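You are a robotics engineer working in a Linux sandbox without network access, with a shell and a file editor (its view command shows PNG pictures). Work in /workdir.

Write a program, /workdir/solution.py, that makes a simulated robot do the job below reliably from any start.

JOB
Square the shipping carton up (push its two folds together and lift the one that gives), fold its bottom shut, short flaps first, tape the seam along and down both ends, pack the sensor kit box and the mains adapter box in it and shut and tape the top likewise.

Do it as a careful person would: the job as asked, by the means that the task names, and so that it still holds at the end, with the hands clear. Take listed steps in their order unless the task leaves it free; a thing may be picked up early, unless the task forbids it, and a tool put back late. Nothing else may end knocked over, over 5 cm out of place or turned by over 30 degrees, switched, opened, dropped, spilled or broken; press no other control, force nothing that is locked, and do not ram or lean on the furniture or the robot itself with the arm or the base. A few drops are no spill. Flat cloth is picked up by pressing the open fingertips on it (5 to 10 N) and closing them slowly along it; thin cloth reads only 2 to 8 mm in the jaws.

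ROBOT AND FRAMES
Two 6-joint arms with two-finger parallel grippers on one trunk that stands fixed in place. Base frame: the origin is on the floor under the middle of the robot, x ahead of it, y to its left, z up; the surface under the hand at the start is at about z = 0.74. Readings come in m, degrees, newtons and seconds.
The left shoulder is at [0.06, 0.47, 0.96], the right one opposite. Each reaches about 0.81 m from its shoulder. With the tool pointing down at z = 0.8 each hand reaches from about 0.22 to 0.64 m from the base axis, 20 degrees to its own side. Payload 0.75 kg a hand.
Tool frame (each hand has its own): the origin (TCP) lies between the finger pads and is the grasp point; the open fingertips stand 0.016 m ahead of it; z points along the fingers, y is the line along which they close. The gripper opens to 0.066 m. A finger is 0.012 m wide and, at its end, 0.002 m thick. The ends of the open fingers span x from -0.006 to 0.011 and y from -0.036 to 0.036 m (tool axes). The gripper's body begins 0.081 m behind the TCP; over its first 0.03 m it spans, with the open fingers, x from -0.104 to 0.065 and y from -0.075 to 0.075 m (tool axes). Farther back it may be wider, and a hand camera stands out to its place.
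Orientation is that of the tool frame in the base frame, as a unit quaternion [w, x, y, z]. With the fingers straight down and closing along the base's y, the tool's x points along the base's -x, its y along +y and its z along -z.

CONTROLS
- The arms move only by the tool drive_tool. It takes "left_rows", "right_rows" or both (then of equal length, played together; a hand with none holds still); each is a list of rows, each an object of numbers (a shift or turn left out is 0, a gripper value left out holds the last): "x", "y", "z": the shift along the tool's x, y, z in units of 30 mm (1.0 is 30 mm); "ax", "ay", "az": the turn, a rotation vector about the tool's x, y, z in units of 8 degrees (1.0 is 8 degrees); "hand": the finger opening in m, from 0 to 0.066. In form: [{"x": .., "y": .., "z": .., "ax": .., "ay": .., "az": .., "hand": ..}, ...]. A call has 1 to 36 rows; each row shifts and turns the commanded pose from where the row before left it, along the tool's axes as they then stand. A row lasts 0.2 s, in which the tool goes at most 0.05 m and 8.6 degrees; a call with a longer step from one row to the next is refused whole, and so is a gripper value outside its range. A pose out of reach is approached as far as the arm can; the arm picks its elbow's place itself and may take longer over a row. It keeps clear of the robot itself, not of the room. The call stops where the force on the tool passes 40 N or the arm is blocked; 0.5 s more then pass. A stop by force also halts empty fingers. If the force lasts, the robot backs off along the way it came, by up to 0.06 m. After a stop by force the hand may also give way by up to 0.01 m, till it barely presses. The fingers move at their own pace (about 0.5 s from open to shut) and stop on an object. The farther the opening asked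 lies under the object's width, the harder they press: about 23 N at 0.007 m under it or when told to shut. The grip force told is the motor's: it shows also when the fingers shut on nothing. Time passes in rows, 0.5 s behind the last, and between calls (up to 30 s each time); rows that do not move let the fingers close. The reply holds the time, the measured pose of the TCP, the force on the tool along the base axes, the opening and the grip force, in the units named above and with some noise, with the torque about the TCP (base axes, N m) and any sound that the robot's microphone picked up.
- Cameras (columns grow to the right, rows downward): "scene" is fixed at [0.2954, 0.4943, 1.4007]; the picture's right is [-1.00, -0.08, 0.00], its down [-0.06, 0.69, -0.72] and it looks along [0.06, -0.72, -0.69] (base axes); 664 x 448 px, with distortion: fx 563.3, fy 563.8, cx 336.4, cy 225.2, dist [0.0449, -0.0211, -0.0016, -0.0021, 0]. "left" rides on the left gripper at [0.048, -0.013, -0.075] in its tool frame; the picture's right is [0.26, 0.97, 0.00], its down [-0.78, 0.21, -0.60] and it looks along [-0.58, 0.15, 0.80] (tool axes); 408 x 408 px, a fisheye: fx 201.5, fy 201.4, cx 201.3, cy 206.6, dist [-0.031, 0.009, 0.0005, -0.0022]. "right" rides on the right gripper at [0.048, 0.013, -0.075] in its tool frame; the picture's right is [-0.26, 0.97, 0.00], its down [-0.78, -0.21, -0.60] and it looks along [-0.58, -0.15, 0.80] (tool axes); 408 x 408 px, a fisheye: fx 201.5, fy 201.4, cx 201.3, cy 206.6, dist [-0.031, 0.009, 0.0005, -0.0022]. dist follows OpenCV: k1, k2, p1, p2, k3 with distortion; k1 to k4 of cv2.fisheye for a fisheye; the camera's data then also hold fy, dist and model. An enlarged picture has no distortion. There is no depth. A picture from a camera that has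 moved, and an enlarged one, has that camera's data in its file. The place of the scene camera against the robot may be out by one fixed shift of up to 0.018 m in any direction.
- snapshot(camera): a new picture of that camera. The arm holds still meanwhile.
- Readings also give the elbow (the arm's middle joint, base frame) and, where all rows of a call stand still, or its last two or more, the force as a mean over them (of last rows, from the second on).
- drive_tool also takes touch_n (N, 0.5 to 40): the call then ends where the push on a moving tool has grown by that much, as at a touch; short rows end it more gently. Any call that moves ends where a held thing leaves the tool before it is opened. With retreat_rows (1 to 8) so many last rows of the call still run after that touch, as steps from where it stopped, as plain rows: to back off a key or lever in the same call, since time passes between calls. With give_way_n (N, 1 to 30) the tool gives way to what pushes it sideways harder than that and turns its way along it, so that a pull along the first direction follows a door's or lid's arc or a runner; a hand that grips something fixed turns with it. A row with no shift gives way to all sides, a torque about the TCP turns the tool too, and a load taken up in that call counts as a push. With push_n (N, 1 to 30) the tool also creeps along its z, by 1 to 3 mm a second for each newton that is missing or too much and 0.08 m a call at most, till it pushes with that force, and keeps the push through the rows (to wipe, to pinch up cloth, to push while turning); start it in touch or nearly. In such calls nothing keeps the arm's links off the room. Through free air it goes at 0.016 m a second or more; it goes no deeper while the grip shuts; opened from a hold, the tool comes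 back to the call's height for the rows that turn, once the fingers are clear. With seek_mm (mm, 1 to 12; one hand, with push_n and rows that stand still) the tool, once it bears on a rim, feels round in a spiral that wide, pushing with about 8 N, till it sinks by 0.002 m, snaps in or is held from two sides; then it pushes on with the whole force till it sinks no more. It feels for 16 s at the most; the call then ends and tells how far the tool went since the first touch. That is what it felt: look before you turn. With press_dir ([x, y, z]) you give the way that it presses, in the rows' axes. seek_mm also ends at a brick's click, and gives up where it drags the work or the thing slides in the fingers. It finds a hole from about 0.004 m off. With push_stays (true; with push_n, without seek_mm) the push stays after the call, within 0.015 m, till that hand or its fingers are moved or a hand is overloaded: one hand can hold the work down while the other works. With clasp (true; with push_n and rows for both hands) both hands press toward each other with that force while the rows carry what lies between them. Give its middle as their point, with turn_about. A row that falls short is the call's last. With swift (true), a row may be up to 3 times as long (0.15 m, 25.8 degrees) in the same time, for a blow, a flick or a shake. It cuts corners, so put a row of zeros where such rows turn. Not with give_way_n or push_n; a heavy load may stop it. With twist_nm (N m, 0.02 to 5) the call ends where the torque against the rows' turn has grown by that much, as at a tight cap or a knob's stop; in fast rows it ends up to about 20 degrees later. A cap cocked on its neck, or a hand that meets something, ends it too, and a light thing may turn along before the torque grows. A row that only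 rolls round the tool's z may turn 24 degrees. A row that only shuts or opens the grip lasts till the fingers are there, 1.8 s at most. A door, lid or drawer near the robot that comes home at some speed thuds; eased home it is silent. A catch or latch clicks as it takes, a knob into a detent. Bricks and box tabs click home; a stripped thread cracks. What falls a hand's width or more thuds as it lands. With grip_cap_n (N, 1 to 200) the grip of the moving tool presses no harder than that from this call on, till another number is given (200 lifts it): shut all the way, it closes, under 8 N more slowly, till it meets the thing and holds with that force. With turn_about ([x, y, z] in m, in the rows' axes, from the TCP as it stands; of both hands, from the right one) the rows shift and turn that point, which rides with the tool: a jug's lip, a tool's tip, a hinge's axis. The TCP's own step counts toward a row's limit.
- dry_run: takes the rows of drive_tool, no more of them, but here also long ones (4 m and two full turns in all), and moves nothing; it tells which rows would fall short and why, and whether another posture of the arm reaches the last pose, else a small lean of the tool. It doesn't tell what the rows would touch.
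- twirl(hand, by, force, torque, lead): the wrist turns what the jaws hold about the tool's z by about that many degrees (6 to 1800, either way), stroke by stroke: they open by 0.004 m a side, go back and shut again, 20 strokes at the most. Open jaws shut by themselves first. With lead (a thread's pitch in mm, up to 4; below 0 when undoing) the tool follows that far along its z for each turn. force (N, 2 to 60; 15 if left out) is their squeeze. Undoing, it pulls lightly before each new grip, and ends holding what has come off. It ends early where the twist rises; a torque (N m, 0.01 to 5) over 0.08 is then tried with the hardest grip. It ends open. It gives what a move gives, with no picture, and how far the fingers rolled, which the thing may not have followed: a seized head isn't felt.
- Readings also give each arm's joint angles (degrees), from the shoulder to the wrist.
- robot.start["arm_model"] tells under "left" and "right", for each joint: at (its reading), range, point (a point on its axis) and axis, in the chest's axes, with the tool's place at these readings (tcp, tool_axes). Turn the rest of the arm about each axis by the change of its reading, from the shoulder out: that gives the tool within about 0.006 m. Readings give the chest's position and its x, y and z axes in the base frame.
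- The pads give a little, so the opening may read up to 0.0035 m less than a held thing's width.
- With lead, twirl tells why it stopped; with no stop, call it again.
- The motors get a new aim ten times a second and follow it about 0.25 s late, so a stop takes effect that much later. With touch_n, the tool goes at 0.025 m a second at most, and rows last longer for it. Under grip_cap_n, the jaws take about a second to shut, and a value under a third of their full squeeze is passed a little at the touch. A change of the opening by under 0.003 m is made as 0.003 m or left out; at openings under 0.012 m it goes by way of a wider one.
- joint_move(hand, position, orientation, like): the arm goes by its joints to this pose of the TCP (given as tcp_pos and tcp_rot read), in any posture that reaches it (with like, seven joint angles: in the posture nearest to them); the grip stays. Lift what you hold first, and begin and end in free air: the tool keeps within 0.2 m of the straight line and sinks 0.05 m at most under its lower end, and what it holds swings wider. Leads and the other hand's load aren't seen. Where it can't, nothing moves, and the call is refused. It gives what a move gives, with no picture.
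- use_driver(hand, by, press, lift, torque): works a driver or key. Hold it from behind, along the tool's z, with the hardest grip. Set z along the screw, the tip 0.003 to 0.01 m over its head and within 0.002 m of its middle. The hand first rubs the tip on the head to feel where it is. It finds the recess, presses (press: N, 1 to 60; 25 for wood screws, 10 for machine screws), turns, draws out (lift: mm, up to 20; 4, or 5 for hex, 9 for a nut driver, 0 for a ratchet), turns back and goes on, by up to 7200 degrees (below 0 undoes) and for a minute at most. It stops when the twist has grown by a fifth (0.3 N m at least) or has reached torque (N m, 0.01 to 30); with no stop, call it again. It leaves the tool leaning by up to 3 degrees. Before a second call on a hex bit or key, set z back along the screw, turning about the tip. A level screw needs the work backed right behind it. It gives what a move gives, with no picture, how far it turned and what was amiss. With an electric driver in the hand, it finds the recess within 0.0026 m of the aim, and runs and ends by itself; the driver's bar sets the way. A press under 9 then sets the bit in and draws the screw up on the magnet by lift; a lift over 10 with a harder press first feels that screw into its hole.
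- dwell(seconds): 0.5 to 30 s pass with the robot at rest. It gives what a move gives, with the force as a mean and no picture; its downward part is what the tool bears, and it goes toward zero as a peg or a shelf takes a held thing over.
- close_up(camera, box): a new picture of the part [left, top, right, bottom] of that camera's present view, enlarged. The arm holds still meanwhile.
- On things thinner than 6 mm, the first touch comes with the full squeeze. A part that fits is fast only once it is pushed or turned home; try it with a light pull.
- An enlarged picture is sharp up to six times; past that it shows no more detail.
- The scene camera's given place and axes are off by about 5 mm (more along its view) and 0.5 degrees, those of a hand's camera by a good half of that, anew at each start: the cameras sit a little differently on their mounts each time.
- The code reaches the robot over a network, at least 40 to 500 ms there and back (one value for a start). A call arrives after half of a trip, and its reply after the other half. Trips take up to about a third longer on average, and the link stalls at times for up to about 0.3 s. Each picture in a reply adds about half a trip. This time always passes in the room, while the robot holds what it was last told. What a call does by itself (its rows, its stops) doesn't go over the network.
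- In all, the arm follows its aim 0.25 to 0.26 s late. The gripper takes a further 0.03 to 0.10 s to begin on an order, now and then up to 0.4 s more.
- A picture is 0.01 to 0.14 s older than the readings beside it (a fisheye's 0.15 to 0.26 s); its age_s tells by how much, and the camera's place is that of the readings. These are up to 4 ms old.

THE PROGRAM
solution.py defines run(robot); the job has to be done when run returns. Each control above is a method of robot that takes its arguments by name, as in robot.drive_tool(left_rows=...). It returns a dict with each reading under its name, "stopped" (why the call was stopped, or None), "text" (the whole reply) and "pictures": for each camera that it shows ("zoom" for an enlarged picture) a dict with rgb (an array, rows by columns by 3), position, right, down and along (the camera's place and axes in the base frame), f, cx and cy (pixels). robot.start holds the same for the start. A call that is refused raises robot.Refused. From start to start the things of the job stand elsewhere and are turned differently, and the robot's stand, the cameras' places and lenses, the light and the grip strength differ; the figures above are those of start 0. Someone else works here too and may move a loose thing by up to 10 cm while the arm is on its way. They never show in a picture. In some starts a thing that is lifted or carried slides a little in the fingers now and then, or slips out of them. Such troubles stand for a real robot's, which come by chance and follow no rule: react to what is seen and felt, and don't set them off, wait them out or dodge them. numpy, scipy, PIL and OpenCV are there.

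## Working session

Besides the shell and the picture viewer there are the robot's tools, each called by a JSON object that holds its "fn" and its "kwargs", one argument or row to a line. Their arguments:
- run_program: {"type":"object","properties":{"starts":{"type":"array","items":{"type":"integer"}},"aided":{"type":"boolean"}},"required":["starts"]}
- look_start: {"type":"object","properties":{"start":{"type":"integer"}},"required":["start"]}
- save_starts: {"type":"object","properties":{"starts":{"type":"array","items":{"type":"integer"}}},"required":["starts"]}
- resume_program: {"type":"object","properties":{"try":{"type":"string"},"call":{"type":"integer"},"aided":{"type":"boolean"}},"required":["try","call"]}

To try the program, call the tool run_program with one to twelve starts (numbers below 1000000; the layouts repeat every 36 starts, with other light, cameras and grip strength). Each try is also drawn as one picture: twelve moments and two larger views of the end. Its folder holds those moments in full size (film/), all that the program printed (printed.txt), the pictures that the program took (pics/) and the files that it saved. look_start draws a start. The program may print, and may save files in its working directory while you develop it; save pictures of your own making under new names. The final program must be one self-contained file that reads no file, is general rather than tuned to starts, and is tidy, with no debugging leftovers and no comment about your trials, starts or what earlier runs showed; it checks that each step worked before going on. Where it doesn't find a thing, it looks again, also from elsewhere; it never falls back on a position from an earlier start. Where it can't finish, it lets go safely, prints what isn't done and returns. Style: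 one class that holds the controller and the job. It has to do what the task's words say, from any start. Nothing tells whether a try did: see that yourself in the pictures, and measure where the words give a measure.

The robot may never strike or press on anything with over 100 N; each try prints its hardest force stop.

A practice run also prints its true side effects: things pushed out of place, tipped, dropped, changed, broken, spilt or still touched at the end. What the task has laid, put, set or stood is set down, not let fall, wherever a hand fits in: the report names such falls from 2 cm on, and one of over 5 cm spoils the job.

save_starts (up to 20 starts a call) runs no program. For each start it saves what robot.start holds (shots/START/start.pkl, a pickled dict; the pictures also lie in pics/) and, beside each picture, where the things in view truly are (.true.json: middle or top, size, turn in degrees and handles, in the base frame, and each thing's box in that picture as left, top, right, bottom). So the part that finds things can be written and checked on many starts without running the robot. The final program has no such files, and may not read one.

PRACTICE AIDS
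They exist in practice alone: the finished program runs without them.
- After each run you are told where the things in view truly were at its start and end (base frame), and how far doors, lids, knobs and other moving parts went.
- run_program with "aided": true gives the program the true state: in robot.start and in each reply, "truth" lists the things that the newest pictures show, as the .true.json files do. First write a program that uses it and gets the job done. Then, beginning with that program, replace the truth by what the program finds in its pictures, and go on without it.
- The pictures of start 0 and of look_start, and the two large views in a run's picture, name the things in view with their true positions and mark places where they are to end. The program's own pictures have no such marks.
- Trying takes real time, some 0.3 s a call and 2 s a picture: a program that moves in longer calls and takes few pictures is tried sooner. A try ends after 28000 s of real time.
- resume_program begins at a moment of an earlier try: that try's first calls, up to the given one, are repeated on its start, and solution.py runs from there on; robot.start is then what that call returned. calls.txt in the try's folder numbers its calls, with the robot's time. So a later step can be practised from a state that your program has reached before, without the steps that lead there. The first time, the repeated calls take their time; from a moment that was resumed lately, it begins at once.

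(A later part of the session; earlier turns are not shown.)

```bash
cd /workdir && cat src/b_see.py src/d_sight.py
```

```text
# ---- seeing: a view is a hand camera's picture; a shape is a thing's faces and the dark lines on it

def pixels(view, points):
    """Where points show in a fisheye view."""
    c = (points - view["position"]) @ view["axes"].T
    r = np.hypot(c[..., 0], c[..., 1]) + 1e-9
    a = np.arctan2(r, c[..., 2])
    scale = a * np.polyval([*view["dist"][::-1], 1], a * a) / r
    return np.stack([view["cx"] + view["f"] * c[..., 0] * scale, view["cy"] + view["fy"] * c[..., 1] * scale], -1)


def sample(view, uv):
    """The colours at an array of picture places."""
    flat = uv.reshape(-1, uv.shape[-2], 2).astype(np.float32)
    colours = cv2.remap(view["colour"], flat, None, cv2.INTER_LINEAR, borderMode=cv2.BORDER_REPLICATE)
    return colours.reshape(*uv.shape[:-1], 3)


def in_sight(view, points):
    """Which points lie within the view and behind no part of the robot."""
    ray = points - view["position"]
    far = np.linalg.norm(ray, axis=-1, keepdims=True)
    ray = ray / far
    seen = ray @ view["axes"][2] > np.cos(np.radians(55))
    centres, radii = view["robot"]
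    offsets = centres - view["position"]
    along = ray @ offsets.T
    hidden = (np.sum(offsets ** 2, 1) - along ** 2 < radii ** 2) & (along > 0) & (along < far)
    return seen & ~hidden.any(-1)


def behind(faces, eye, points):
    """Which points a face hides; a face is a parallelogram, given by its corners."""
    corner, a, b = faces[:, 0], faces[:, 1] - faces[:, 0], faces[:, 3] - faces[:, 0]
    ray = points - eye
    matrix = np.stack(np.broadcast_arrays(a, b, -ray[:, None]), -1) + 1e-9 * np.eye(3)
    u, v, t = np.moveaxis(np.linalg.solve(matrix, np.broadcast_to(eye - corner, matrix.shape[:-1])[..., None])[..., 0], -1, 0)
    ahead = (1 - t) * np.linalg.norm(ray, axis=1)[:, None]
    return ((abs(u - 0.5) < 0.51) & (abs(v - 0.5) < 0.51) & (t > 0) & (ahead > 0.004)).any(1)


def plate(corner, a, b):
    return [corner, corner + a, corner + a + b, corner + b]


def sides(outline):
    return [(outline[i - 1], outline[i]) for i in range(len(outline))]


def cuboid(centre, size, R):
    """A cuboid's top and side faces, and its edges."""
    low = plate(centre - R @ size / 2, R[:, 0] * size[0], R[:, 1] * size[1])
    up = R[:, 2] * size[2]
    top = [p + up for p in low]
    return [top] + [plate(p, q - p, up) for p, q in sides(low)], sides(top) + sides(low) + list(zip(low, top))


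def edge_marks(view, ends, dark, reach):
    """For short stretches of outline: their normals, and the offsets and strengths of the best edges beside them."""
    tangent = ends[:, 1] - ends[:, 0]
    normal = tangent[:, ::-1] * (-1, 1) / np.linalg.norm(tangent, axis=1)[:, None]
    line = ends[:, None, 0] + tangent[:, None] * np.linspace(0.05, 0.95, 9)[:, None]
    offsets = np.arange(-reach - 3, reach + 3.1, 0.5)
    profile = sample(view, line[:, :, None] + normal[:, None, None] * offsets[:, None]).mean(1)
    profile /= profile.mean(1, keepdims=True)
    step = profile[:, 8:-4] - profile[:, 4:-8]
    light = profile.mean(-1)
    ridge = np.maximum(np.minimum(light[:, 12:], light[:, :-12]) - light[:, 6:-6], 0)
    strength = np.where(dark[:, None], ridge, np.sqrt(step.mean(-1) ** 2 + 4 * step.var(-1)))
    before, middle, after = strength[:, :-2], strength[:, 1:-1], strength[:, 2:]
    peaks = np.where((middle > before) & (middle >= after), middle, 0)
    place = offsets[7:-7] + 0.25 * np.clip((after - before) / (2 * middle - before - after + 1e-9), -1, 1)
    best = np.argsort(-peaks, axis=1)[:, :6]
    height = np.take_along_axis(peaks, best, 1) ** 2
    return normal, np.take_along_axis(place, best, 1), height / (height + 0.04 ** 2)


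def outline(views, shape, values):
    """A shape's faces, edges and which of those are dark lines, for each view.

    The last values are six for each view: by how much its hand is turned about the tips (degrees) and shifted."""
    faces, edges, lines = shape(values[:-6 * len(views)])
    dark = np.arange(len(edges) + len(lines)) >= len(edges)
    return [[view["tips"] + (np.array(part) - view["tips"] - error[3:]) @ rotation(np.radians(error[:3]))
             for part in (faces, edges + lines)] + [dark]
            for view, error in zip(views, values[-6 * len(views):].reshape(-1, 6))]


def edge_terms(view, faces, edges, dark, nudged, reach):
    """The edges found beside the visible outline, and how far each of the nudged outlines moves towards them."""
    parts = np.clip(np.linalg.norm(np.diff(pixels(view, edges), axis=1), axis=-1)[:, 0] / 12, 1, 25).astype(int)
    which = np.repeat(np.arange(len(edges)), parts)
    shares = np.concatenate([(np.arange(n)[:, None] + (0, 1, 0.5)) / n for n in parts])[..., None]
    spots = edges[which, :1] * (1 - shares) + edges[which, 1:] * shares
    uv = pixels(view, spots)
    keep = in_sight(view, spots).all(1) & ~behind(faces, view["position"], spots[:, 2])
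    keep &= np.linalg.norm(uv[:, 1] - uv[:, 0], axis=1) > 3
    if not keep.any():
        return np.zeros((0, len(nudged))), np.zeros((0, 6)), np.zeros((0, 6))
    which, shares, uv = which[keep], shares[keep, 2], uv[keep]
    normal, place, weight = edge_marks(view, uv, dark[which], reach)
    moved = pixels(view, nudged[:, which, 0] * (1 - shares) + nudged[:, which, 1] * shares) - uv[:, 2]
    if 'DRAW' in globals(): view['drawn'] = uv, normal
    return np.sum(moved * normal, -1).T, place, weight


def align(views, shape, prior, scatter, reaches=(20, 8, 4)):
    """Fit a shape to the edges in some views, from prior values and their covariance.

    Gives the fitted values, their covariance and the share of the outline that was found."""
    count = len(prior)
    root = np.linalg.cholesky(scatter + 1e-14 * np.eye(count))
    x, random = np.zeros(count), np.random.default_rng(0)
    for reach in reaches:
        nudged = [outline(views, shape, prior + root @ (x + nudge)) for nudge in 0.01 * np.eye(count)]
        terms = [edge_terms(view, *lines, np.array([other[i][1] for other in nudged]), reach)
                 for i, (view, lines) in enumerate(zip(views, outline(views, shape, prior + root @ x)))]
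        J, place, weight = map(np.concatenate, zip(*terms))
        if len(J) < 8:
            return prior, scatter, 0.0
        J = J / 0.01
        tries = random.normal(size=(60, count))
        tries *= (np.linspace(0, 1, 60) * np.minimum(1.5, reach / np.abs(tries @ J.T).max(1)))[:, None]
        for blur in np.geomspace(reach / 5, 0.9, 10):
            match = weight * np.exp(-0.5 * ((place - (tries @ J.T)[..., None]) / blur) ** 2)
            trust = match / (match.sum(-1, keepdims=True) + 0.15) / (3 * blur ** 2)
            firmness = (J.T * trust.sum(-1)[:, None]) @ J + np.eye(count)
            tries = np.linalg.solve(firmness, ((trust * place).sum(-1) @ J - x)[..., None])[..., 0]
        found = match.max(-1)
        best = np.argmax(np.log(found + 0.15).sum(1) / 3 - 0.5 * np.sum((x + tries) ** 2, 1))
        x = x + tries[best]
    if 'DRAW' in globals(): DRAW(views, [len(t[0]) for t in terms], J @ tries[best], found[best])
    return prior + root @ x, root @ np.linalg.inv(firmness[best]) @ root.T, found[best].mean()


def finger_shape(p, R):
    corners = np.array([(0.0137, 0.0443, -0.008), (0.0091, 0.0331, 0.016), (-0.0002, 0.0323, 0.016),
                        (-0.0129, 0.0357, -0.02)])
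    edges = [edge for s in (-1, 1) for edge in sides(p + (corners * (1, s, 1)) @ R.T)[1:]]
    return lambda v: ([plate(p + R[:, 2], X, Y)], edges, [])


def box_shape(name, floor, screens):
    def shape(v):
        faces, edges = cuboid(vec(v[0], v[1], floor + BOXES[name][2] / 2), BOXES[name], turn(2, v[2]))
        return [*faces, *screens], edges, []
    return shape


def gun_shape(p, G):
    def ring(centre, radius, count):
        return sides(p + (centre + radius * turn(2, np.linspace(0, 360, count, endpoint=False))[:, :, 0]) @ G.T)
    faces, edges = cuboid(p, vec(0.129, 0.0212, 0.028), G)
    edges += ring(ROLL + 0.026 * Z, 0.054, 30) + ring(ROLLER + 0.027 * Z, 0.0125, 8)
    return faces, edges, ring(ROLL + 0.026 * Z, 0.0368, 24)


def pack_shape(v):
    """The flat carton: its outline, the slots between the upper layer's flaps, and their creases."""
    def at(along, across):
        height = TABLE + np.interp(along, (-0.18, -0.03), (0.007, 0.0135))
        return vec(v[0], v[1], height) + turn(2, v[2]) @ vec(along, across, 0)
    edges = [(at(-0.1808, -0.1237), at(-0.1808, 0.1237)), (at(0.1804, -0.127), at(0.1804, 0.127))]
    lines = []
    for s in (-1, 1):
        edges += [(at(-0.1808, s * 0.1237), at(-0.0295, s * 0.1237)), (at(-0.0295, s * 0.127), at(0.1804, s * 0.127))]
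        lines += [(at(-0.0295, s * 0.053), at(-0.0295, s * 0.12)), (at(-0.0295, s * 0.0513), at(0.1804, s * 0.0513)),
                  (at(-0.0295, s * 0.047), at(-0.1808, s * 0.047))]
    return [plate(vec(0, 0, TABLE), X, Y)], edges, lines


def carton_frame(stance, x, y, yaw, shear=0.0):
    """The carton's middle and its axes, which are skew by `shear` degrees while it is not square."""
    skew = np.column_stack([X, heading(90 - shear), Z])
    if stance == "lying":
        return vec(x, y, TABLE + SKIN + WIDE * skew[1, 1]), turn(2, yaw) @ turn(0, -90) @ skew
    return vec(x, y, MIDDLE_HEIGHT[stance]), turn(2, yaw) @ skew


def carton_shape(stance):
    """The opened carton, from its x, y, yaw and shear and the angles of its upper flaps."""
    def shape(v):
        centre, C = carton_frame(stance, *v[:4])
        faces, edges = [], []
        for (name, out), angle in zip(FLAPS.items(), v[4:]):
            hinge, (along, away, off) = flap_frame(name, angle)[0], flap_frame(name, angle)[1].T
            half = abs(along @ (LONG, WIDE, 0))
            depth = 2 * hinge[2] + (SKIN if stance == "upright" else FLAP)
            wall = plate(hinge + out * SKIN - along * (half + SKIN), 2 * along * (half + SKIN), -Z * depth)
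            flap = plate(hinge + off * SKIN / 2 - along * (half - 0.003), 2 * along * (half - 0.003), away * FLAP)
            faces += [wall, flap]
            edges += sides(wall)[2:] + sides(flap)
        return centre + np.array(faces) @ C.T, list(centre + np.array(edges) @ C.T), []
    return shape


# Colours as log brightness, log red/green and log green/blue against the table's wood: their middle and their spread.
COLOURS = {PACK: ((-0.05, 0.06, 0.08), (0.25, 0.05, 0.06)), KIT: ((0.22, -0.11, -0.23), (0.2, 0.08, 0.08)),
           ADAPTER: ((-0.13, -0.65, -0.26), (0.3, 0.25, 0.12)), GUN: ((-0.45, 0.82, -0.14), (0.35, 0.25, 0.15)),
           "table": ((-0.2, 0.02, 0.03), (0.5, 0.09, 0.11))}
CELL = 0.005
GRID = np.stack(np.meshgrid(np.arange(0.05, 0.9, CELL), np.arange(-0.8, 0.65, CELL), [0.0], indexing="ij"), -1)[:, :, 0]


def tints(view, points):
    return np.log(sample(view, pixels(view, points))) @ np.array([[1 / 3, 1, 0], [1 / 3, -1, 1], [1 / 3, 0, -1]])


def chart(view, name, height):
    """A view laid onto a level plane: how much each cell has a thing's colour, and which cells show."""
    points = GRID + Z * height
    tint, seen = tints(view, points), in_sight(view, points)
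    wood = tint[seen & (abs(tint[..., 1] - 0.15) < 0.15) & (abs(tint[..., 2] - 0.28) < 0.2)]
    if len(wood) < 200:
        return np.zeros(seen.shape), np.zeros_like(seen)
    wood = wood[wood[:, 0] > np.percentile(wood[:, 0], 40)]
    middle, spread = COLOURS[name]
    return np.exp(-0.5 * np.sum(((tint - np.median(wood, 0) - middle) / spread) ** 2, -1)) * seen, seen


def footprint(name, points, margin=0.0):
    """Which points, in a thing's own frame, lie on its coloured top or within a margin of it."""
    def within(half):
        return np.all(abs(points[..., :2]) < np.add(half, margin), -1)
    if name == GUN:
        return within((0.065, 0.011)) | (np.linalg.norm(points - ROLL, axis=-1) < 0.036 + margin)
    return within((0.18, 0.125) if name == PACK else BOXES[name][:2] / 2)


def candidates(views, name, height, count=3):
    """The places (x, y, yaw) where a thing's colour and outline stand out most, and by how much."""
    match, seen = np.sum([chart(view, name, height) for view in views], 0)
    layers = np.dstack([match / np.maximum(seen, 1), seen > 0]).astype(np.float32)
    span = np.arange(-50, 51) * CELL
    patch = np.stack(np.meshgrid(span, span, [0.0], indexing="ij"), -1)[:, :, 0]
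    yaws, scores = np.arange(0, 360 if name == GUN else 180, 6), []
    for yaw in yaws:
        core, inside, around = (footprint(name, patch @ turn(2, yaw), margin) for margin in (-0.03, 0, 0.025))
        means = []
        for mask in (inside & ~core, around & ~inside):
            sums = cv2.filter2D(layers, -1, (mask / mask.sum()).astype(np.float32), borderType=cv2.BORDER_CONSTANT)
            means.append((sums[..., 0] / np.maximum(sums[..., 1], 0.05), sums[..., 1]))
        scores.append((means[0][0] - means[1][0]) * np.sqrt(np.clip(np.minimum(means[0][1], means[1][1]), 0, 1)))
    scores, found = np.array(scores), []
    for _ in range(count):
        k, i, j = np.unravel_index(scores.argmax(), scores.shape)
        found.append((vec(*GRID[i, j, :2], yaws[k]), scores[k, i, j]))
        scores[:, np.linalg.norm(GRID - GRID[i, j], axis=-1) < 0.04] = -1
    return found
class Sight(Arms):
    def __init__(self, robot):
        super().__init__(robot)
        self.mount = {h: np.zeros(3) for h in HANDS}
        one_arm = np.diag([0.6, 0.5, 0.6, 2.7, 1.2, 2.8]) ** 2
        self.doubt = block_diag(one_arm, one_arm)
        self.things = {}
        self.solids["unknown"] = block((0.55, 0, TABLE), (0.7, 1.6, 0.26))

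    # ---- looking

    def look(self, hand):
        picture = self.call("snapshot", camera=hand)["pictures"][hand]
        q, (p, R) = self.reading(hand)
        y = self.opening(hand) / 2
        mate = HANDS[hand == "left"]
        fingers = [(0.002, s * (y + out), z, r) for s in (-1, 1)
                   for out, z, r in ((0.001, 0.011, 0.008), (0.004, 0, 0.011), (0.008, -0.013, 0.015),
                                     (0.013, -0.028, 0.02), (0.022, -0.04, 0.026), (0.02, -0.06, 0.026))]
        view = {key: picture[key] for key in ("f", "fy", "cx", "cy", "dist")}
        view.update(hand=hand, reading=(q, (p, R)), colour=cv2.GaussianBlur(picture["rgb"].astype("f4"), (0, 0), 0.7) + 12,
                    camera=((picture["position"] - p) @ R, np.array([picture[k] for k in ("right", "down", "along")]) @ R),
                    fingers=np.array(fingers), mate=self.spheres(mate, self.joints(mate)))
        return self.placed(view)

    def placed(self, view):
        """A view with its camera and the robot's outline where the calibration now puts them."""
        hand, (q, pose) = view["hand"], view["reading"]
        p, R = self.corrected(hand, q, pose)
        axes, shifts = self.levers(hand, q + self.offset[hand], TIP * Z)
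        slopes = np.zeros((6, 2, 6))
        slopes[:, HANDS.index(hand)] = np.hstack([axes, np.radians(shifts)]).T
        centres, radii = view["mate"]
        return dict(view, position=p + R @ (view["camera"][0] + self.mount[hand]), axes=view["camera"][1] @ R.T,
                    tips=p + TIP * R[:, 2], slopes=slopes.reshape(6, 12),
                    robot=(np.vstack([p + view["fingers"][:, :3] @ R.T, centres]), np.r_[view["fingers"][:, 3], radii + 0.008]))

    def watch(self, hand, point, attitudes, distance):
        """Look at a point from the first of the (yaw, pitch, roll) attitudes that can be had."""
        tools = [aim(*attitude) for attitude in attitudes]
        options = [(hand, [tips_at(point - R[:, 2] * distance, R)], 0.9 ** k) for k, R in enumerate(tools)]
        self.approach(self.choose(options, width=0.066), grip=0.066, exactly=False)
        return self.look(hand)

    def overview(self, hand, pitches=(92, 66)):
        """Look over a hand's half of the table."""
        y = 0.14 if hand == "left" else -0.3
        spots = [(vec(0.34 + (92 - pitch) * 0.0015, y, 1.05), pitch) for pitch in pitches]
        return [self.watch(hand, spot, [(0, pitch), (0, pitch - 8), (0, pitch + 8)], 0) for spot, pitch in spots]

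    def fit(self, views, shape, guess, scatter, reaches=(20, 8, 4)):
        """Fit a shape's values and corrections of the joint offsets, whose common covariance is `scatter`."""
        n = len(guess)
        slopes = block_diag(np.eye(n), np.vstack([view["slopes"] for view in views]))
        noise = np.r_[np.zeros(n), np.tile([0.25] * 3 + [0.001] * 3, len(views))]
        prior, spread = np.r_[guess, np.zeros(6 * len(views))], slopes @ scatter @ slopes.T + np.diag(noise ** 2)
        values, left, quality = align(views, shape, prior, spread, reaches)
        gain = np.linalg.solve(spread, slopes @ scatter).T
        return np.r_[guess, np.zeros(12)] + gain @ (values - prior), scatter - gain @ (spread - left) @ gain.T, quality

    def locate(self, views, shape, guess, spread):
        """A shape's values near a guess, and the share of its outline that shows there."""
        values, _, quality = self.fit(views, shape, guess, block_diag(np.diag(spread) ** 2, self.doubt))
        return values[:-12], quality

    def shape_of(self, name, floor=TABLE):
        if name == GUN:
            return lambda v: gun_shape(vec(v[0], v[1], GUN_HEIGHT), turn(2, v[2]))
        if name == PACK:
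            return pack_shape
        return box_shape(name, floor, carton_shape(self.stance)(self.carton_state()[1])[0] if self.stance == "upright" else ())

    def search(self, name, views, floor=TABLE):
        """Where on the table or the deck a thing shows in some views; None if it doesn't."""
        best, merit = None, 0
        for guess, score in candidates(views, name, floor + {PACK: 0.01, GUN: 0.05}.get(name, 0.035)):
            for end in (0, 180) if name == PACK else (0,):
                values, quality = self.locate(views, self.shape_of(name, floor), guess + (0, 0, end), (0.012, 0.012, 5))
                if 'LOUD' in globals(): print('   search', name, values, round(score, 2), round(quality, 2))
                on_deck = gap_to(self.solids["deck"], vec(*values[:2], DECK - 0.01)) < 0
                if on_deck == (floor == DECK) and score > 0.12 and quality > 0.3 and score * quality ** 2 > merit:
                    best, merit = values, score * quality ** 2
        return best

    def note_place(self, name, values, floor=TABLE):
        """Keep a thing's place (x, y, yaw) and keep clear of it."""
        x, y, yaw = values
        height = {GUN: GUN_HEIGHT - TABLE, PACK: 0.007}.get(name, 0.02)
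        centre, R = vec(x, y, floor + height), turn(2, yaw)
        self.things[name] = centre, wrap(yaw)
        if name == GUN:
            self.solids[GUN] = block(centre + R @ (0.157, 0.018, 0), (0.172, 0.127, 0.058), R)
            self.solids["handle"] = block(centre, (0.14, 0.03, 0.04), R)
        else:
            self.solids[name] = block(centre, (0.36, 0.25, 0.014) if name == PACK else BOXES[name], R)

    def find(self, name, views=()):
        """Find a thing in the views at hand, or else in new ones from elsewhere."""
        for pitches in (None, (92, 66), (80, 55)):
            if pitches:
                views = self.overview("left", pitches) + self.overview("right", pitches)
            for floor in (TABLE, DECK) if name in BOXES else (TABLE,):
                if views and (values := self.search(name, views, floor)) is not None:
                    return self.note_place(name, values, floor)
        raise Trouble(f"can't find the {name}")

    def recheck(self, name, views):
        """Look for a thing where it was, or else all over the table; tell by how much its place has changed."""
        before, yaw = self.things[name]
        floor = DECK if before[2] > DECK else TABLE
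        values, quality = self.locate(views, self.shape_of(name, floor), (*before[:2], yaw), (0.008, 0.008, 4))
        if 'DRAW' in globals(): print('   recheck', name, values, round(quality, 2))
        if quality > (0.38 if name == PACK else 0.55):
            self.note_place(name, values, floor)
        else:
            self.find(name, views)
        centre, now = self.things[name]
        return np.linalg.norm(centre - before) + 0.001 * abs(wrap(now - yaw))

    # ---- getting ready

    def calibrate(self, views):
        """Find the joints' offsets from how the flat carton shows in one view after another."""
        scatter = None
        for view in views:
            view, quality = self.placed(view), 0
            if scatter is not None:
                values, narrowed, quality = self.fit([view], pack_shape, place, scatter, (30, 14, 7, 4))
            if quality < 0.38 and (guess := self.search(PACK, [view])) is not None:
                fresh = block_diag(np.diag([0.04, 0.04, 8]) ** 2, self.doubt)
                values, narrowed, quality = self.fit([view], pack_shape, guess, fresh)
            if 'LOUD' in globals(): print('   calib', view['hand'], round(quality, 2), values if quality else '')
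            if quality >= 0.38:
                place, scatter, self.doubt = values[:3], narrowed, narrowed[3:, 3:]
                self.note_place(PACK, place)
                for hand, change in zip(HANDS, values[3:].reshape(2, 6)):
                    self.offset[hand] = self.offset[hand] + change
                    self.target[hand] = self.target[hand] + change

    def map_table(self, views):
        """Find the table's near edge and what else stands on the table."""
        match, seen = np.max([chart(view, "table", TABLE) for view in views], 0)
        free, seen = match > 0.35, seen > 0
        share = free.sum(1) / np.maximum(seen.sum(1), 20)
        self.edge = GRID[np.argmax(share > 0.5), 0, 0]
        other = seen & ~free & (GRID[..., 0] > self.edge + 0.02)
        for name in (KIT, ADAPTER, GUN, "handle"):
            other &= gap_to(self.solids[name], GRID + Z * (TABLE + 0.02)) > (0.012 if name in BOXES else 0.03)
        tall = cv2.morphologyEx(other.astype(np.uint8), cv2.MORPH_OPEN, np.ones((9, 9), np.uint8)) > 0
        fronts = np.where(tall, GRID[..., 0], 1.0).min(0)
        first = 0
        for j in range(1, len(fronts) + 1):
            if j == len(fronts) or np.ptp(fronts[first:j + 1]) > 0.02:
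                x, (y0, y1) = fronts[first:j].min(), GRID[0, [first, j - 1], 1]
                if x < self.edge + 0.5:
                    self.solids[f"clutter {j}"] = block((x + 0.2, (y0 + y1) / 2, TABLE), (0.43, y1 - y0 + 0.03, 0.26))
                first = j
        self.solids["back"] = block((self.edge + 0.65, 0, TABLE), (0.3, 1.6, 0.62))
        del self.solids["unknown"]

    def survey(self):
        views = {}
        for hand in HANDS if self.tips("right")[1] < -0.15 else HANDS[::-1]:
            self.mount[hand] = np.zeros(3)
            views[hand] = self.overview(hand)
            view = dict(views[hand][-1], robot=(np.zeros((0, 3)), np.zeros(0)))
            p, R = self.pose(hand)
            error = align([view], finger_shape(p, R), np.zeros(6), np.diag([0.25] * 3 + [0.003] * 3) ** 2, (14, 6, 3))[0]
            self.mount[hand] = error[3:] @ R - 0.002 * Z
        views = [self.placed(view) for view in views["right"] + views["left"]]
        self.find(PACK, views)
        for hand, attitudes in (("right", [(80, 70, 0), (60, 52, 90)]), ("left", [(-45, 68, 0), (-90, 55, 0), (-90, 52, 90)])):
            for yaw, pitch, roll in attitudes:
                others = [(yaw * share, pitch - lower, roll) for lower in (0, 10) for share in (1, 0.7)]
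                views.append(self.watch(hand, self.things[PACK][0], others, 0.24))
            self.stand_by(hand)
        self.calibrate(views)
        views = [self.placed(view) for view in views]
        for name in (GUN, KIT, ADAPTER):
            self.find(name, views[:4])
        self.map_table(views)

    def stand_by(self, *hands):
        for hand in hands:
            self.approach(self.choose([(hand, [tips_at(vec(0.3, 0.36 * SIDE[hand], 1.06), aim(0, 80))], 1)]), exactly=False)
```

```bash
cd /workdir && sed -n 1,290p src/e_job.py
```

```text
class Job(Sight):
    def __init__(self, robot):
        super().__init__(robot)
        self.stance, self.flaps, self.shear = "flat", dict.fromkeys(FLAPS, 0.0), 0.0
        self.last_seen = []
        self.pitches = cycle((58, 54, 61))
        self.gun_home = None

    def station(self):
        return float(np.clip(0.39, self.edge + 0.11, self.edge + 0.21))

    def middle(self):
        return vec(self.station(), 0, 90)

    # ---- the two boxes

    def grips_on(self, name):
        centre, yaw = self.things[name]
        tools = [(aim(yaw + back, pitch, roll), 1 + pitch / 45 - roll / 900) for back in (0, 180) for pitch in (90, 76, 62, 48)
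                 for roll in (0, 180)]
        return [(h, [(centre + Z * up - R[:, 2] * off, R) for up, off in ((0.012, 0.08), (0.012, 0), (0.07, 0))], merit)
                for h in HANDS for R, merit in tools]

    def pick(self, name, grips):
        """Lift a box by the best of the grips that `grips(name)` offers; gives the hand."""
        for _ in range(4):
            choice = self.choose(grips(name), [name], 0.066)
            hand, way = choice[:2]
            before, yaw = self.things[name]
            self.approach(choice, grip=0.066)
            if self.recheck(name, [self.look(hand)]) < 0.02:
                break
        else:
            raise Trouble(f"the {name} doesn't stay put")
        self.note("pick " + name)
        centre, now = self.things[name]
        swing = turn(2, wrap(now - yaw, 180))
        way = [(centre + swing @ (p - before), swing @ R) for p, R in way]
        self.go(0.015, **{hand: blend(way[0], way[1], 0.6)})
        self.settle(hand)
        self.go(0.01, **{hand: way[1]})
        self.grip(**{hand: 0.03})
        if not 0.037 < self.opening(hand) < 0.059:
            self.release(hand)
            raise Trouble(f"the grip on the {name} missed")
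        p, R = self.pose(hand)
        self.hold(hand, name, R.T @ (centre - p) * (1, 0, 1), way[1][1].T @ turn(2, now), BOX_BALLS)
        del self.solids[name]
        self.go(0.012, **{hand: way[2]})
        return hand

    def hold(self, hand, name, offset, axes, balls):
        """Note what a hand holds, and where its middle and its axes lie in the tool's frame."""
        self.held[hand] = dict(name=name, offset=offset, axes=axes, width=self.opening(hand),
                               balls=np.c_[offset + balls[:, :3] @ axes.T, balls[:, 3]])

    def draw_nearer(self, name):
        """Draw a box that can't be gripped where it lies into the open, with a fingertip on its lid."""
        centre, yaw = self.things[name]
        pull = 0.08 * unit(vec(self.station(), 0.05, centre[2]) - centre)
        options = []
        for h in HANDS:
            point = centre + Z * 0.02 + heading(yaw) * 0.015 * np.sign(heading(yaw) @ pull)
            for swing, pitch, roll in product((0, -25, 25), (47, 55, 70), (90, -90)):
                R = aim(bearing(point - self.shoulder[h]) + swing, pitch, roll)
                moves = (Z * 0.04, 0 * Z, pull, pull + Z * 0.05)
                options.append((h, [tips_at(point + move, R) for move in moves], 1))
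        (hand, way), = self.approach(self.choose(options, [name], 0), grip=0).items()
        self.go(0.008, push={hand: -5 * Z}, **{hand: way[1]})
        self.go(0.008, **{hand: way[2]})
        self.go(0.012, push={hand: np.zeros(3)}, **{hand: way[3]})
        self.note_place(name, (*(centre + pull)[:2], yaw))
        self.shift(0.02, {hand: 0.066}, **{hand: -0.06 * way[3][1][:, 2]})
        self.find(name, [self.look(hand)])

    def put_on_deck(self, hand):
        name, offset, axes = (self.held[hand][key] for key in ("name", "offset", "axes"))
        spot = vec(0.10, 0.08, DECK + 0.02) if name == ADAPTER else vec(0.09, -0.02, DECK + 0.02)
        options = [(hand, [(spot + Z * up - R @ offset, R) for up in (0.06, 0.003, 0.07)], 1)
                   for yaw in range(0, 360, 30) for R in [turn(2, yaw) @ axes.T]]
        way = self.approach(self.choose(options, ["load"]))[hand]
        self.go(0.008, **{hand: way[1]})
        self.release(hand)
        self.note_place(name, (*spot[:2], bearing(way[0][1] @ axes[:, 0])), DECK)
        self.go(0.015, **{hand: way[2]})
        self.stand_by(hand)

    def park(self, name):
        """Set a box aside on the robot's deck, which clears the table and brings it within the left hand's reach."""
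        if self.things[name][0][2] > DECK and self.choose(self.deck_grips(name), [name], 0.066)[0]:
            return
        for _ in range(3):
            if self.choose(self.grips_on(name), [name], 0.066)[3] > 3:
                break
            self.draw_nearer(name)
        self.put_on_deck(self.pick(name, self.grips_on))

    # ---- opening the carton

    def see_pack(self):
        centre = self.things[PACK][0]
        attitudes = [(yaw, pitch) for pitch in (70, 58) for yaw in (55, 30, 80)]
        return self.recheck(PACK, [self.watch("right", centre, attitudes, 0.24)])

    def line_up_pack(self):
        """Slide the flat carton to the middle of the table, its folds to the left and right, under two fingertips."""
        goals = [vec(self.station(), y, TABLE + 0.007) for y in (-0.06, -0.03, 0, 0.03, 0.06)]
        goal = max(goals, key=lambda goal: min(10, *(choice[3] for choice in self.opening_choices(goal + Y * -0.015, -90, 54))))
        for _ in range(7):
            self.see_pack()
            self.note("pack")
            centre, yaw = self.things[PACK]
            move, swing = goal - centre, np.clip(wrap(-90 - yaw), -40, 40)
            if np.linalg.norm(move) < 0.025 and abs(swing) < 5:
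                return
            choices = []
            for h in HANDS:
                options = []
                for turned, pitch, roll in product((0, 25, -25, 50), (75, 62, 50), (90, -90)):
                    out = heading(SIDE[h] * (90 + turned) - swing / 2)
                    arm = out * min((0.14, 0.085) / (abs(out @ turn(2, yaw))[:2] + 1e-6)) + Z * 0.001
                    points = [centre + arm + Z * 0.045, centre + arm]
                    points += [goal + turn(2, swing * share) @ arm for share in (0, 0.5, 1)]
                    R = aim(bearing(goal + arm - self.shoulder[h]), pitch, roll)
                    if points[1][0] > self.edge + 0.02:
                        options.append((h, [tips_at(p, R) for p in points + [points[-1] + Z * 0.05]], 1 - abs(turned) / 100))
                choices.append(self.choose(options, [PACK, "table"], 0))
            ways = self.approach(*choices, grip=0)
            self.go(0.008, push={h: -5 * Z for h in HANDS}, **{h: ways[h][1] for h in HANDS})
            self.go(0.01, **{h: ways[h][2:-1] for h in HANDS})
            self.go(0.012, push={h: np.zeros(3) for h in HANDS}, **{h: ways[h][-1] for h in HANDS})
            self.note_place(PACK, (*goal[:2], yaw + swing))
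            self.stand_by("left")
        raise Trouble("the flat carton doesn't slide into place")

    def opening_choices(self, centre, yaw, pitch):
        """Ways for the left hand to stop its fold, and for the right one to lift the other about the crease under it."""
        u, base = heading(yaw), vec(*centre[:2], TABLE)
        stops = [(-0.197, 0.06), (-0.197, 0.001), (-0.172, 0.001), (-0.22, 0.008), (-0.27, 0.04)]
        lifts = [(0.194, 0.06, pitch), (0.194, 0.011 * heading(pitch)[0], pitch), (0.194, 0.011 * heading(pitch)[0], pitch)]
        lifts += [(*((0.04, 0.002) + 0.154 * heading(angle)[:2]), np.interp(angle, (12, 55, 110), (pitch, 78, 88))) for angle, _ in OPENING]
        lifts.append((0.035, 0.195, 86))
        left = [("left", [tips_at(base + u * s + Z * up, aim(yaw, 40, roll)) for s, up in stops], 1) for roll in (90, -90)]
        right = [("right", [tips_at(base + u * s + Z * up, aim(yaw + 180, p)) for s, up, p in lifts], 1)]
        return self.choose(left, [PACK, "table"], 0), self.choose(right, [PACK, "table"], 0.03)

    def lift_fold(self, pitch):
        """Push the folds together and lift the right one, which gives, until the walls stand past the square.

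        With its heel on the table, a finger at this pitch meets the fold on its crease, where the least force does."""
        centre, yaw = self.things[PACK]
        u, free = heading(yaw), {h: np.zeros(3) for h in HANDS}
        left, right = self.opening_choices(centre, yaw, pitch)
        ways = {**self.approach(right, grip=0.03), **self.approach(left, grip=0)}
        self.go(0.008, push={h: -4 * Z for h in HANDS}, **{h: (way[1][0] - Z * 0.002, way[1][1]) for h, way in ways.items()})
        rise = {h: self.pose(h)[0][2] - way[1][0][2] + 0.0012 for h, way in ways.items()}
        stop, lift = ([(p + Z * rise[h], R) for p, R in ways[h]] for h in HANDS)
        self.go(push=free, left=stop[1], right=lift[1])
        self.settle(*HANDS, within=0.001)
        self.note(f"pop rise {rise}")
        self.go(0.003, left=stop[2])
        self.go(push={"left": 4 * u, "right": -4 * u}, left=[stop[2]] * 6, right=lift[2])
        spans = []
        for k, (angle, force) in enumerate(OPENING):
            along, up, _ = force * heading(angle)
            poses = {"left": stop[2]} if k < 8 else {}
            self.go(0.008, push={"left": max(along, 1) * u - Z, "right": -along * u - up * Z}, right=lift[k + 3], **poses)
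            spans.append(np.linalg.norm(self.tips("left") - self.tips("right")))
            self.note(f"pop {angle} {spans[-1]:.3f}")
            if spans[0] < 0.345 or (k == 4 and spans[4] > spans[1] - 0.01):
                self.go(0.01, push={"left": 3 * u - Z, "right": -3 * u}, left=stop[2], right=lift[3])
                self.go(0.01, push=free, left=stop[1::-1], right=[blend(lift[1], lift[0], 0.2), lift[0]])
                raise Trouble("the flat carton doesn't open")
            if k == 5:
                del self.solids[PACK]
                self.place_carton("lying", *(centre - u * 0.03)[:2], yaw + 180, 20)
            if k == 7:
                self.go(0.015, push={"left": free["left"]}, left=stop[-2:])
        self.go(0.02, push=free, right=lift[-1])

    def square_up(self):
        if self.stance == "flat":
            self.line_up_pack()
            self.mark('lined')
            self.lift_fold(next(self.pitches))
        try:
            self.see_carton(spread=0.012, shear=12)
            require(self.shear < 50, "the carton has fallen flat again")
        except Trouble:
            self.stance, self.last_seen = "flat", []
            del self.solids["carton"]
            self.find(PACK)
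            raise

    # ---- the opened carton

    def spot(self, along=0.0, across=0.0, up=0.0):
        """A point of the carton: along its seam to the left, across it to the near side, and up from its middle."""
        return self.carton[0] + self.carton[1] @ vec(along, across, up)

    def place_carton(self, stance, x, y, yaw, shear=0.0, **flaps):
        self.stance, self.place, self.shear = stance, vec(x, y, yaw), shear
        self.flaps.update(flaps)
        self.carton = centre, C = carton_frame(stance, x, y, yaw, shear if stance == "lying" else 0)
        if stance == "lying":
            self.solids["carton"] = block(centre, (2 * (LONG + abs(C[:, 1] @ C[:, 0]) * WIDE), 0.25, 2 * (centre[2] - TABLE)), turn(2, yaw))
            return
        top = centre[2] + HIGH_HINGE
        self.solids["carton"] = block((x, y, (top + TABLE) / 2), (2 * (LONG + SKIN), 2 * (WIDE + SKIN), top - TABLE), C)
        for name, angle in self.flaps.items():
            hinge, axes = flap_frame(name, angle)
            size = (2 * abs(axes[:, 0] @ (LONG, WIDE, 0)), FLAP, 2 * SKIN)
            self.solids[name] = block(centre + C @ (hinge + axes[:, 1] * FLAP / 2), size, C @ axes)

    def carton_state(self, **flaps):
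        return self.stance, np.r_[self.place, self.shear, list({**self.flaps, **flaps}.values())]

    def carton_views(self):
        point, turned = vec(*self.carton[0][:2], max(self.carton[0][2], 0.83)), wrap(self.place[2] - 90)
        return [self.watch(h, point, [(share * turned - SIDE[h] * yaw, pitch) for pitch in (50, 60, 42) for yaw in (55, 40, 70)], 0.27)
                for h, share in zip(HANDS, (0.5, 1))]

    def see_carton(self, *others, spread=0.008, shear=3):
        """Fit the carton to new views and give these. It is as it should now be, as last seen, or in another given state."""
        states = [self.carton_state(), *self.last_seen, *others]
        for elsewhere in (False, True):
            views = self.overview("left", (75,)) + self.overview("right", (75,)) if elsewhere else self.carton_views()
            fits = []
            for move in NEARBY:
                wide = 0.018 if any(move) else spread
                for stance, guess in states:
                    values, quality = self.locate(views, carton_shape(stance), guess + np.r_[move, np.zeros(5)],
                                                  np.r_[wide, wide, 400 * wide, shear, [8] * 4])
                    fits.append((quality, stance, values))
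                quality, stance, values = max(fits, key=lambda fit: fit[0])
                if quality > 0.53:
                    break
            if quality > 0.42:
                self.place_carton(stance, *values[:4], **dict(zip(FLAPS, values[4:])))
                self.last_seen = [self.carton_state()]
                self.seen(values, [fit[0] for fit in fits], states[0][1])
                return views
        raise Trouble("can't find the carton")

    def clasp_ways(self, end, rolls, tool_roll, contact, pitches, gaps=(0.035, 0.035)):
        """Both hands' poses for clasping the short walls and rolling the carton over about its seam to a new place."""
        first, last = self.place[2], end[2]
        start = vec(*self.place[:2], MIDDLE_HEIGHT[self.stance])
        finish = vec(*end[:2], MIDDLE_HEIGHT["inverted" if self.stance == "lying" else "upright"] + 0.003)
        a, b = (centre + turn(2, yaw) @ turn(0, roll) @ contact for centre, yaw, roll in zip((start, finish), (first, last), rolls))
        middle = vec(*(a + b)[:2] / 2, 0.915)
        stages = [(a + Z * 0.03, first, 0, gaps), (a, first, 0, gaps), (a, first, 0, (0, 0)), (a + Z * 0.04, first, 0, (0, 0))]
        stages += [(middle, (first + last) / 2, share, (0, 0)) for share in np.linspace(0, 1, 7)]
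        stages += [(b + Z * 0.03, last, 1, (0, 0)), (b, last, 1, (0, 0)), (b, last, 1, (0.035, 0.035)), (b + Z * 0.05, last, 1, (0.05, 0.05))]
        ways = {h: [] for h in HANDS}
        for point, yaw, share, offs in stages:
            C = turn(2, yaw) @ turn(0, rolls[0] + (rolls[1] - rolls[0]) * share)
            pitch = pitches[0] + (pitches[1] - pitches[0]) * (1 - np.cos(np.pi * share)) / 2
            for h, off in zip(HANDS, offs):
                tool = C @ aim(90 + 90 * SIDE[h], pitch, tool_roll)
                ways[h].append(tips_at(point + C[:, 0] * SIDE[h] * (LONG + SKIN + off), tool))
        return ways

    def clasp(self, choices, width, force):
        """Go through both hands' ways, pressing the fingertips on the short walls from the third pose on."""
        ways = self.approach(*choices, grip=width)
        across = [unit(left[0] - right[0]) * force for left, right in zip(ways["left"], ways["right"])]
        for part, pace, pressing in ((slice(1, 2), 0.016, 0), (slice(2, 3), 0.008, 1), (slice(3, 4), 0.012, 1),
                                     (slice(4, -3), 0.013, 1), (slice(-3, -2), 0.008, 1), (slice(-2, None), 0.014, 0)):
            self.go(pace, push={h: -SIDE[h] * pressing * np.array(across[part]) for h in HANDS},
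                    **{h: ways[h][part] for h in HANDS})
            self.note(f"clasp {part.start}")

    def on_carton(self, hand, ways, width, merits=None):
        options = [(hand, way, merit) for way, merit in zip(ways, merits or [1] * len(ways))]
        return self.choose(options, ["carton", *FLAPS], width)

    def from_above(self, hand, ways, width, merits):
        return self.on_carton(hand, [[(way[0][0] + Z * 0.05, way[0][1])] + way for way in ways], width, merits)

    def descend(self, *choices, grip):
        """Bring hands down along ways that were chosen from above, and give the rest of these ways by hand."""
        ways = {h: way[1:] for h, way in self.approach(*choices, grip=grip, exactly=False).items()}
        self.go(0.015, **{h: way[0] for h, way in ways.items()})
        self.settle(*ways)
        return ways

    def stand_up(self):
        """Clasp the lying carton square and stand it on its top flaps."""
        if self.stance == "lying":
```

```bash
cd /workdir && sed -n 290,500p src/e_job.py
```

```text
        if self.stance == "lying":
            lean = WIDE * np.sin(np.radians(self.shear))
            self.place[:2] += heading(self.place[2])[:2] * lean
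            ways = self.clasp_ways(self.middle(), (-90, 0), 0, vec(0, -0.014, 0), (0, 0), (0.02, 0.025 + 2 * lean))
            self.clasp([self.on_carton(h, [ways[h]], 0.05) for h in HANDS], 0.05, 8)
            self.place_carton("inverted", *self.middle())
            self.see_carton(spread=0.012, shear=8)
        require(self.stance == "inverted", "the carton doesn't stand")

    def turn_over(self):
        if self.stance == "inverted":
            self.carry(self.middle())
            options = [self.clasp_ways(self.middle(), (0, roll), tool_roll, vec(0, 0, -0.018), (8, -8))
                       for roll in (180, -180) for tool_roll in (180, 0)]
            choices = max(([self.on_carton(h, [ways[h]], 0.05) for h in HANDS] for ways in options),
                          key=lambda pair: min(choice[3] for choice in pair))
            self.clasp(choices, 0.05, 6)
            self.place_carton("upright", *self.middle(), **dict.fromkeys(FLAPS, 0.0))
            self.see_carton(spread=0.012)
        require(self.stance == "upright", "the carton is still upside down")

    def carry_choices(self, start, end, lift):
        """Ways to move the carton between two fingertips. These grip the card when they meet it squarely or at a wide slant."""
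        stages = [(0, 0.03, 0.04), (0, 0, 0.03), (0, 0, 0)] + [(share, lift, 0) for share in np.linspace(0, 1, 4)]
        stages += [(1, 0.001, 0), (1, 0.001, 0.03), (1, 0.04, 0.05)]
        frames = [(*carton_frame(self.stance, *(start + (end - start) * share)), up, off) for share, up, off in stages]
        attitudes = list(product((0, 25, -25, 50, -50), (90, -90)))
        return [self.on_carton(h, [[tips_at(p + C @ (SIDE[h] * (LONG + SKIN + off), 0, 0.015 + up),
                                            C @ turn(0, cant) @ aim(90 + 90 * SIDE[h], 51, roll)) for p, C, up, off in frames]
                                   for cant, roll in attitudes], 0, [1 - abs(cant) / 200 for cant, _ in attitudes])
                for h in HANDS]

    def carry(self, end, within=0.012):
        """Move the carton to a place (x, y, yaw); once it is packed, it slides."""
        for _ in range(3):
            if np.linalg.norm((self.place - end) * (1, 1, 0.003)) < within:
                return
            self.clasp(self.carry_choices(self.place, vec(*end), 0.015 * (self.stance == "inverted")), 0, 4.5)
            self.place_carton(self.stance, *end)
            self.see_carton()

    # ---- flaps

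    def on_flap(self, name, angle, radius, off=0.0):
        """A point off the outer face of an upper flap that is folded in by `angle`, and the way to push it in."""
        hinge, axes = flap_frame(name, angle)
        return self.spot(*(hinge + axes @ (0, radius, SKIN + off))), -self.carton[1] @ axes[:, 2]

    def crease_choice(self, hand):
        """A way to fold a short flap right down with one finger and pinch it against its wall, so that it stays."""
        t, w = self.carton[1].T[:2]
        out = t * SIDE[hand]
        stages = [(self.flaps[hand], 0.035, 22)] + [(a, 0.002, lean) for a, lean in zip(SHORT_FOLD, (22, 20, 16, 12, 8, 8))]
        ways = []
        for pitch in (72, 64):
            way = []
            for angle, off, lean in stages:
                R = rotation(np.cross(Z, out) * np.radians(lean)) @ aim(bearing(-w), pitch)
                finger = R[:, 1] * np.sign(R[:, 1] @ out) * 0.034
                way.append(tips_at(self.on_flap(hand, angle, 0.045, off)[0] - w * 0.035 + finger, R))
            pinch = tips_at(self.spot(SIDE[hand] * (LONG - 0.002), -0.035, LOW_HINGE - 0.024), R)
            ways.append(way + [pinch, (pinch[0] + Z * 0.07 + out * 0.015, R), (pinch[0] + Z * 0.13 + out * 0.06, R)])
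        return self.from_above(hand, ways, 0.066, [1, 0.8])

    def flap_choice(self, hand, name, stages):
        """A way for closed fingertips, coming from their own side, through (angle, distance off) stages at a flap."""
        t, w = self.carton[1].T[:2]
        if name in HANDS:
            points = [self.on_flap(name, angle, 0.042, off)[0] - 0.035 * w for angle, off in stages]
            attitudes = product((0, 12, -12), (42, 34), (90, -90))
        else:
            points = [self.on_flap(name, angle, 0.052, off)[0] for angle, off in stages]
            attitudes = product(np.sign(stages[0][1]) * vec(12, 0, -15), (62, 55) if hand == "left" else (55, 46), (0,))
        ways = [[tips_at(p, aim(bearing(-SIDE[hand] * t) + swing, pitch, roll)) for p in points]
                for swing, pitch, roll in attitudes]
        return self.from_above(hand, ways, 0, [0.95 ** k for k in range(len(ways))])

    def near_flap_choice(self, stages):
        """A way for both open fingertips of the left hand on the near flap, which keeps the carton from turning."""
        t, w = self.carton[1].T[:2]
        points = [self.on_flap("near", angle, 0.052, off)[0] + 0.014 * t for angle, off in stages]
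        ways = [[tips_at(p, aim(bearing(-w), pitch)) for p in points] for pitch in (30, 38)]
        return self.from_above("left", ways, 0.066, [1, 0.8])

    def fold(self, ways, names, angles, force):
        """Go on through the hands' ways, each hand pushing its flap through its row of angles against its spring."""
        push = {h: [force * min(k / 2, 1) * self.on_flap(names[h], min(angle, 90), 0)[1] for k, angle in enumerate(row)]
                for h, row in angles.items()}
        self.go(0.01, push={h: push[h][0] for h in ways}, **{h: ways[h][1] for h in ways})
        self.note("fold 0")
        self.go(0.009, push={h: push[h][1:] for h in ways}, **{h: ways[h][2:len(angles[h]) + 1] for h in ways})
        self.note("fold end")

    def fold_short_flaps(self, *creasing):
        """Fold both short flaps in. The named hands crease theirs; another stays on its flap and holds the carton down."""
        angles = {h: SHORT_FOLD if h in creasing else (0, 25, 50, 75, 95, 116) for h in HANDS}
        ways = {}
        for h in HANDS:
            stages = [(self.flaps[h], 0.035)] + [(a, 0.001) for a in angles[h]]
            choice = self.crease_choice(h) if h in creasing else self.flap_choice(h, h, stages)
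            ways.update(self.descend(choice, grip=0.066 * (h in creasing)))
        self.fold(ways, {h: h for h in HANDS}, angles, 4)
        self.go(0.01, push={h: -7 * Z * (h not in creasing) for h in HANDS},
                **{h: ways[h][-3 if h in creasing else -1] for h in HANDS})
        self.note("short down")
        self.grip(**dict.fromkeys(creasing, 0.004))
        self.note("pinched")
        self.grip(**dict.fromkeys(creasing, 0.066))
        self.go(0.02, **{h: ways[h][-2:] for h in creasing})
        self.place_carton(self.stance, *self.place, left=98, right=98)

    def fold_long_flaps(self, *hands):
        """Fold the near flap with the left hand, the far one with the right, and stay on them; gives the ways off."""
        names, angles, ways = {h: "near" if h == "left" else "far" for h in hands}, {}, {}
        for h, name in names.items():
            angles[h] = np.linspace(np.clip(self.flaps[name], -12, 40), 90, 6)
            stages = [(angles[h][0], 0.045)] + [(a, 0.005) for a in angles[h]] + [(65, 0.005), (40, 0.015), (25, 0.05)]
            choice = self.near_flap_choice(stages) if h == "left" else self.flap_choice(h, name, stages)
            ways.update(self.descend(choice, grip=0.066 * (h == "left")))
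        self.fold(ways, names, angles, 2.7)
        self.go(push={h: -8 * Z for h in hands}, **{h: [self.goal(h)] * 2 for h in hands})
        self.place_carton(self.stance, *self.place, **dict.fromkeys(names.values(), 90))
        self.note("long down")
        return {h: ways[h][-3:] for h in hands}

    def let_up(self, ways, *others):
        """Leave the long flaps. They spring back halfway, where they still keep the short ones in."""
        self.go(0.012, push={h: np.zeros(3) for h in ways}, **ways)
        self.place_carton(self.stance, *self.place, **{"near" if h == "left" else "far": 50 for h in ways})
        self.see_carton(*others)

    def folded(self, *names):
        return all(self.flaps[name] > (68 if name in HANDS else 28) for name in names)

    def shut_bottom(self):
        """The empty carton would slide from one hand, so the flaps of each pair are folded against each other."""
        if not self.folded(*HANDS):
            self.carry(self.middle(), 0.025)
            self.fold_short_flaps(*HANDS)
            self.see_carton()
            self.mark('short')
        require(self.folded(*HANDS), "a short flap stands out")
        self.carry(self.middle(), 0.025)
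        self.let_up(self.fold_long_flaps(*HANDS))
        require(self.folded("near", "far"), "a long flap doesn't stay in")

    def shut_top(self):
        """Over the boxes the right flap can't be creased, so it is held until the near flap keeps it in."""
        if not self.folded("near"):
            self.carry(self.middle(), 0.025)
            jammed = self.carton_state(left=95, right=55, near=0)
            self.fold_short_flaps("left")
            off = self.fold_long_flaps("left")
            self.shift(0.012, right=0.04 * Z - 0.06 * self.carton[1][:, 0])
            self.let_up(off, jammed)
            self.mark('near')
        require(self.folded("near", *HANDS), "the first three flaps don't stay in")
        if not self.folded("far"):
            self.carry(self.middle(), 0.05)
            self.let_up({**self.fold_long_flaps("left"), **self.fold_long_flaps("right")})
        require(self.folded("far"), "the far flap doesn't stay in")

    def splay_long_flaps(self):
        """Bend the long flaps outwards, so that a hand fits into the carton."""
        names, angles = {"left": "near", "right": "far"}, (0, -25, -50, -72)
        stages = [(0, -0.03)] + [(a, -0.007) for a in angles] + [(-25, -0.03)]
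        t = self.carton[1][:, 0]
        ways = self.descend(*(self.flap_choice(h, names[h], stages) for h in HANDS), grip=0)
        self.fold(ways, names, {h: angles for h in HANDS}, -2.5)
        self.go(0.012, push={h: np.zeros(3) for h in HANDS}, **{h: ways[h][-1] for h in HANDS})
        self.shift(0.02, **{h: Z * 0.06 + SIDE[h] * 0.02 * t for h in HANDS})
        self.place_carton(self.stance, *self.place, near=-32, far=-32)
        self.see_carton()

    # ---- packing

    def deck_grips(self, name):
        centre, yaw = self.things[name]
        return [("left", [(centre + Z * up, aim(yaw + back, 83)) for up in (0.09, 0.021, 0.08)], 1) for back in (0, 180)]

    def is_packed(self, name):
        centre, C = self.carton
        return np.all(abs((self.things[name][0] - centre) @ C)[:2] < (LONG, WIDE))

    def pack(self, name):
        """Take a box from the deck and set it down in the carton, across the seam."""
        if not self.is_packed(name):
            self.park(name)
            self.carry(self.middle(), 0.025)
            if max(self.flaps["near"], self.flaps["far"]) > -18:
                self.splay_long_flaps()
            require(max(self.flaps["near"], self.flaps["far"]) < -18, "the long flaps don't stay open")
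            self.pick(name, self.deck_grips)
            w, way = self.carton[1][:, 1], []
            for along, height, lean in SET_DOWN[name]:
                R = rotation(w * np.radians(lean)) @ aim(bearing(-w), 83)
                way.append((vec(*self.spot(along)[:2], TABLE + height) - R @ self.held["left"]["offset"], R))
            self.approach(self.choose([("left", way, 1)], ["load", "carton", *FLAPS], 0.066))
            for pose in way[1:]:
                self.go(0.008, left=pose)
                self.note("lower " + name)
                require(self.pose("left")[0][2] - pose[0][2] < 0.014, f"the {name} doesn't go down into the carton")
            self.release("left")
            self.note_place(name, (*self.spot(along)[:2], bearing(w)))
            self.go(0.01, left=way[-2::-1])
            self.recheck(name, [self.look("left")])
            self.see_carton()
            require(self.is_packed(name), f"the {name} isn't in the carton")
        del self.solids[name]
```

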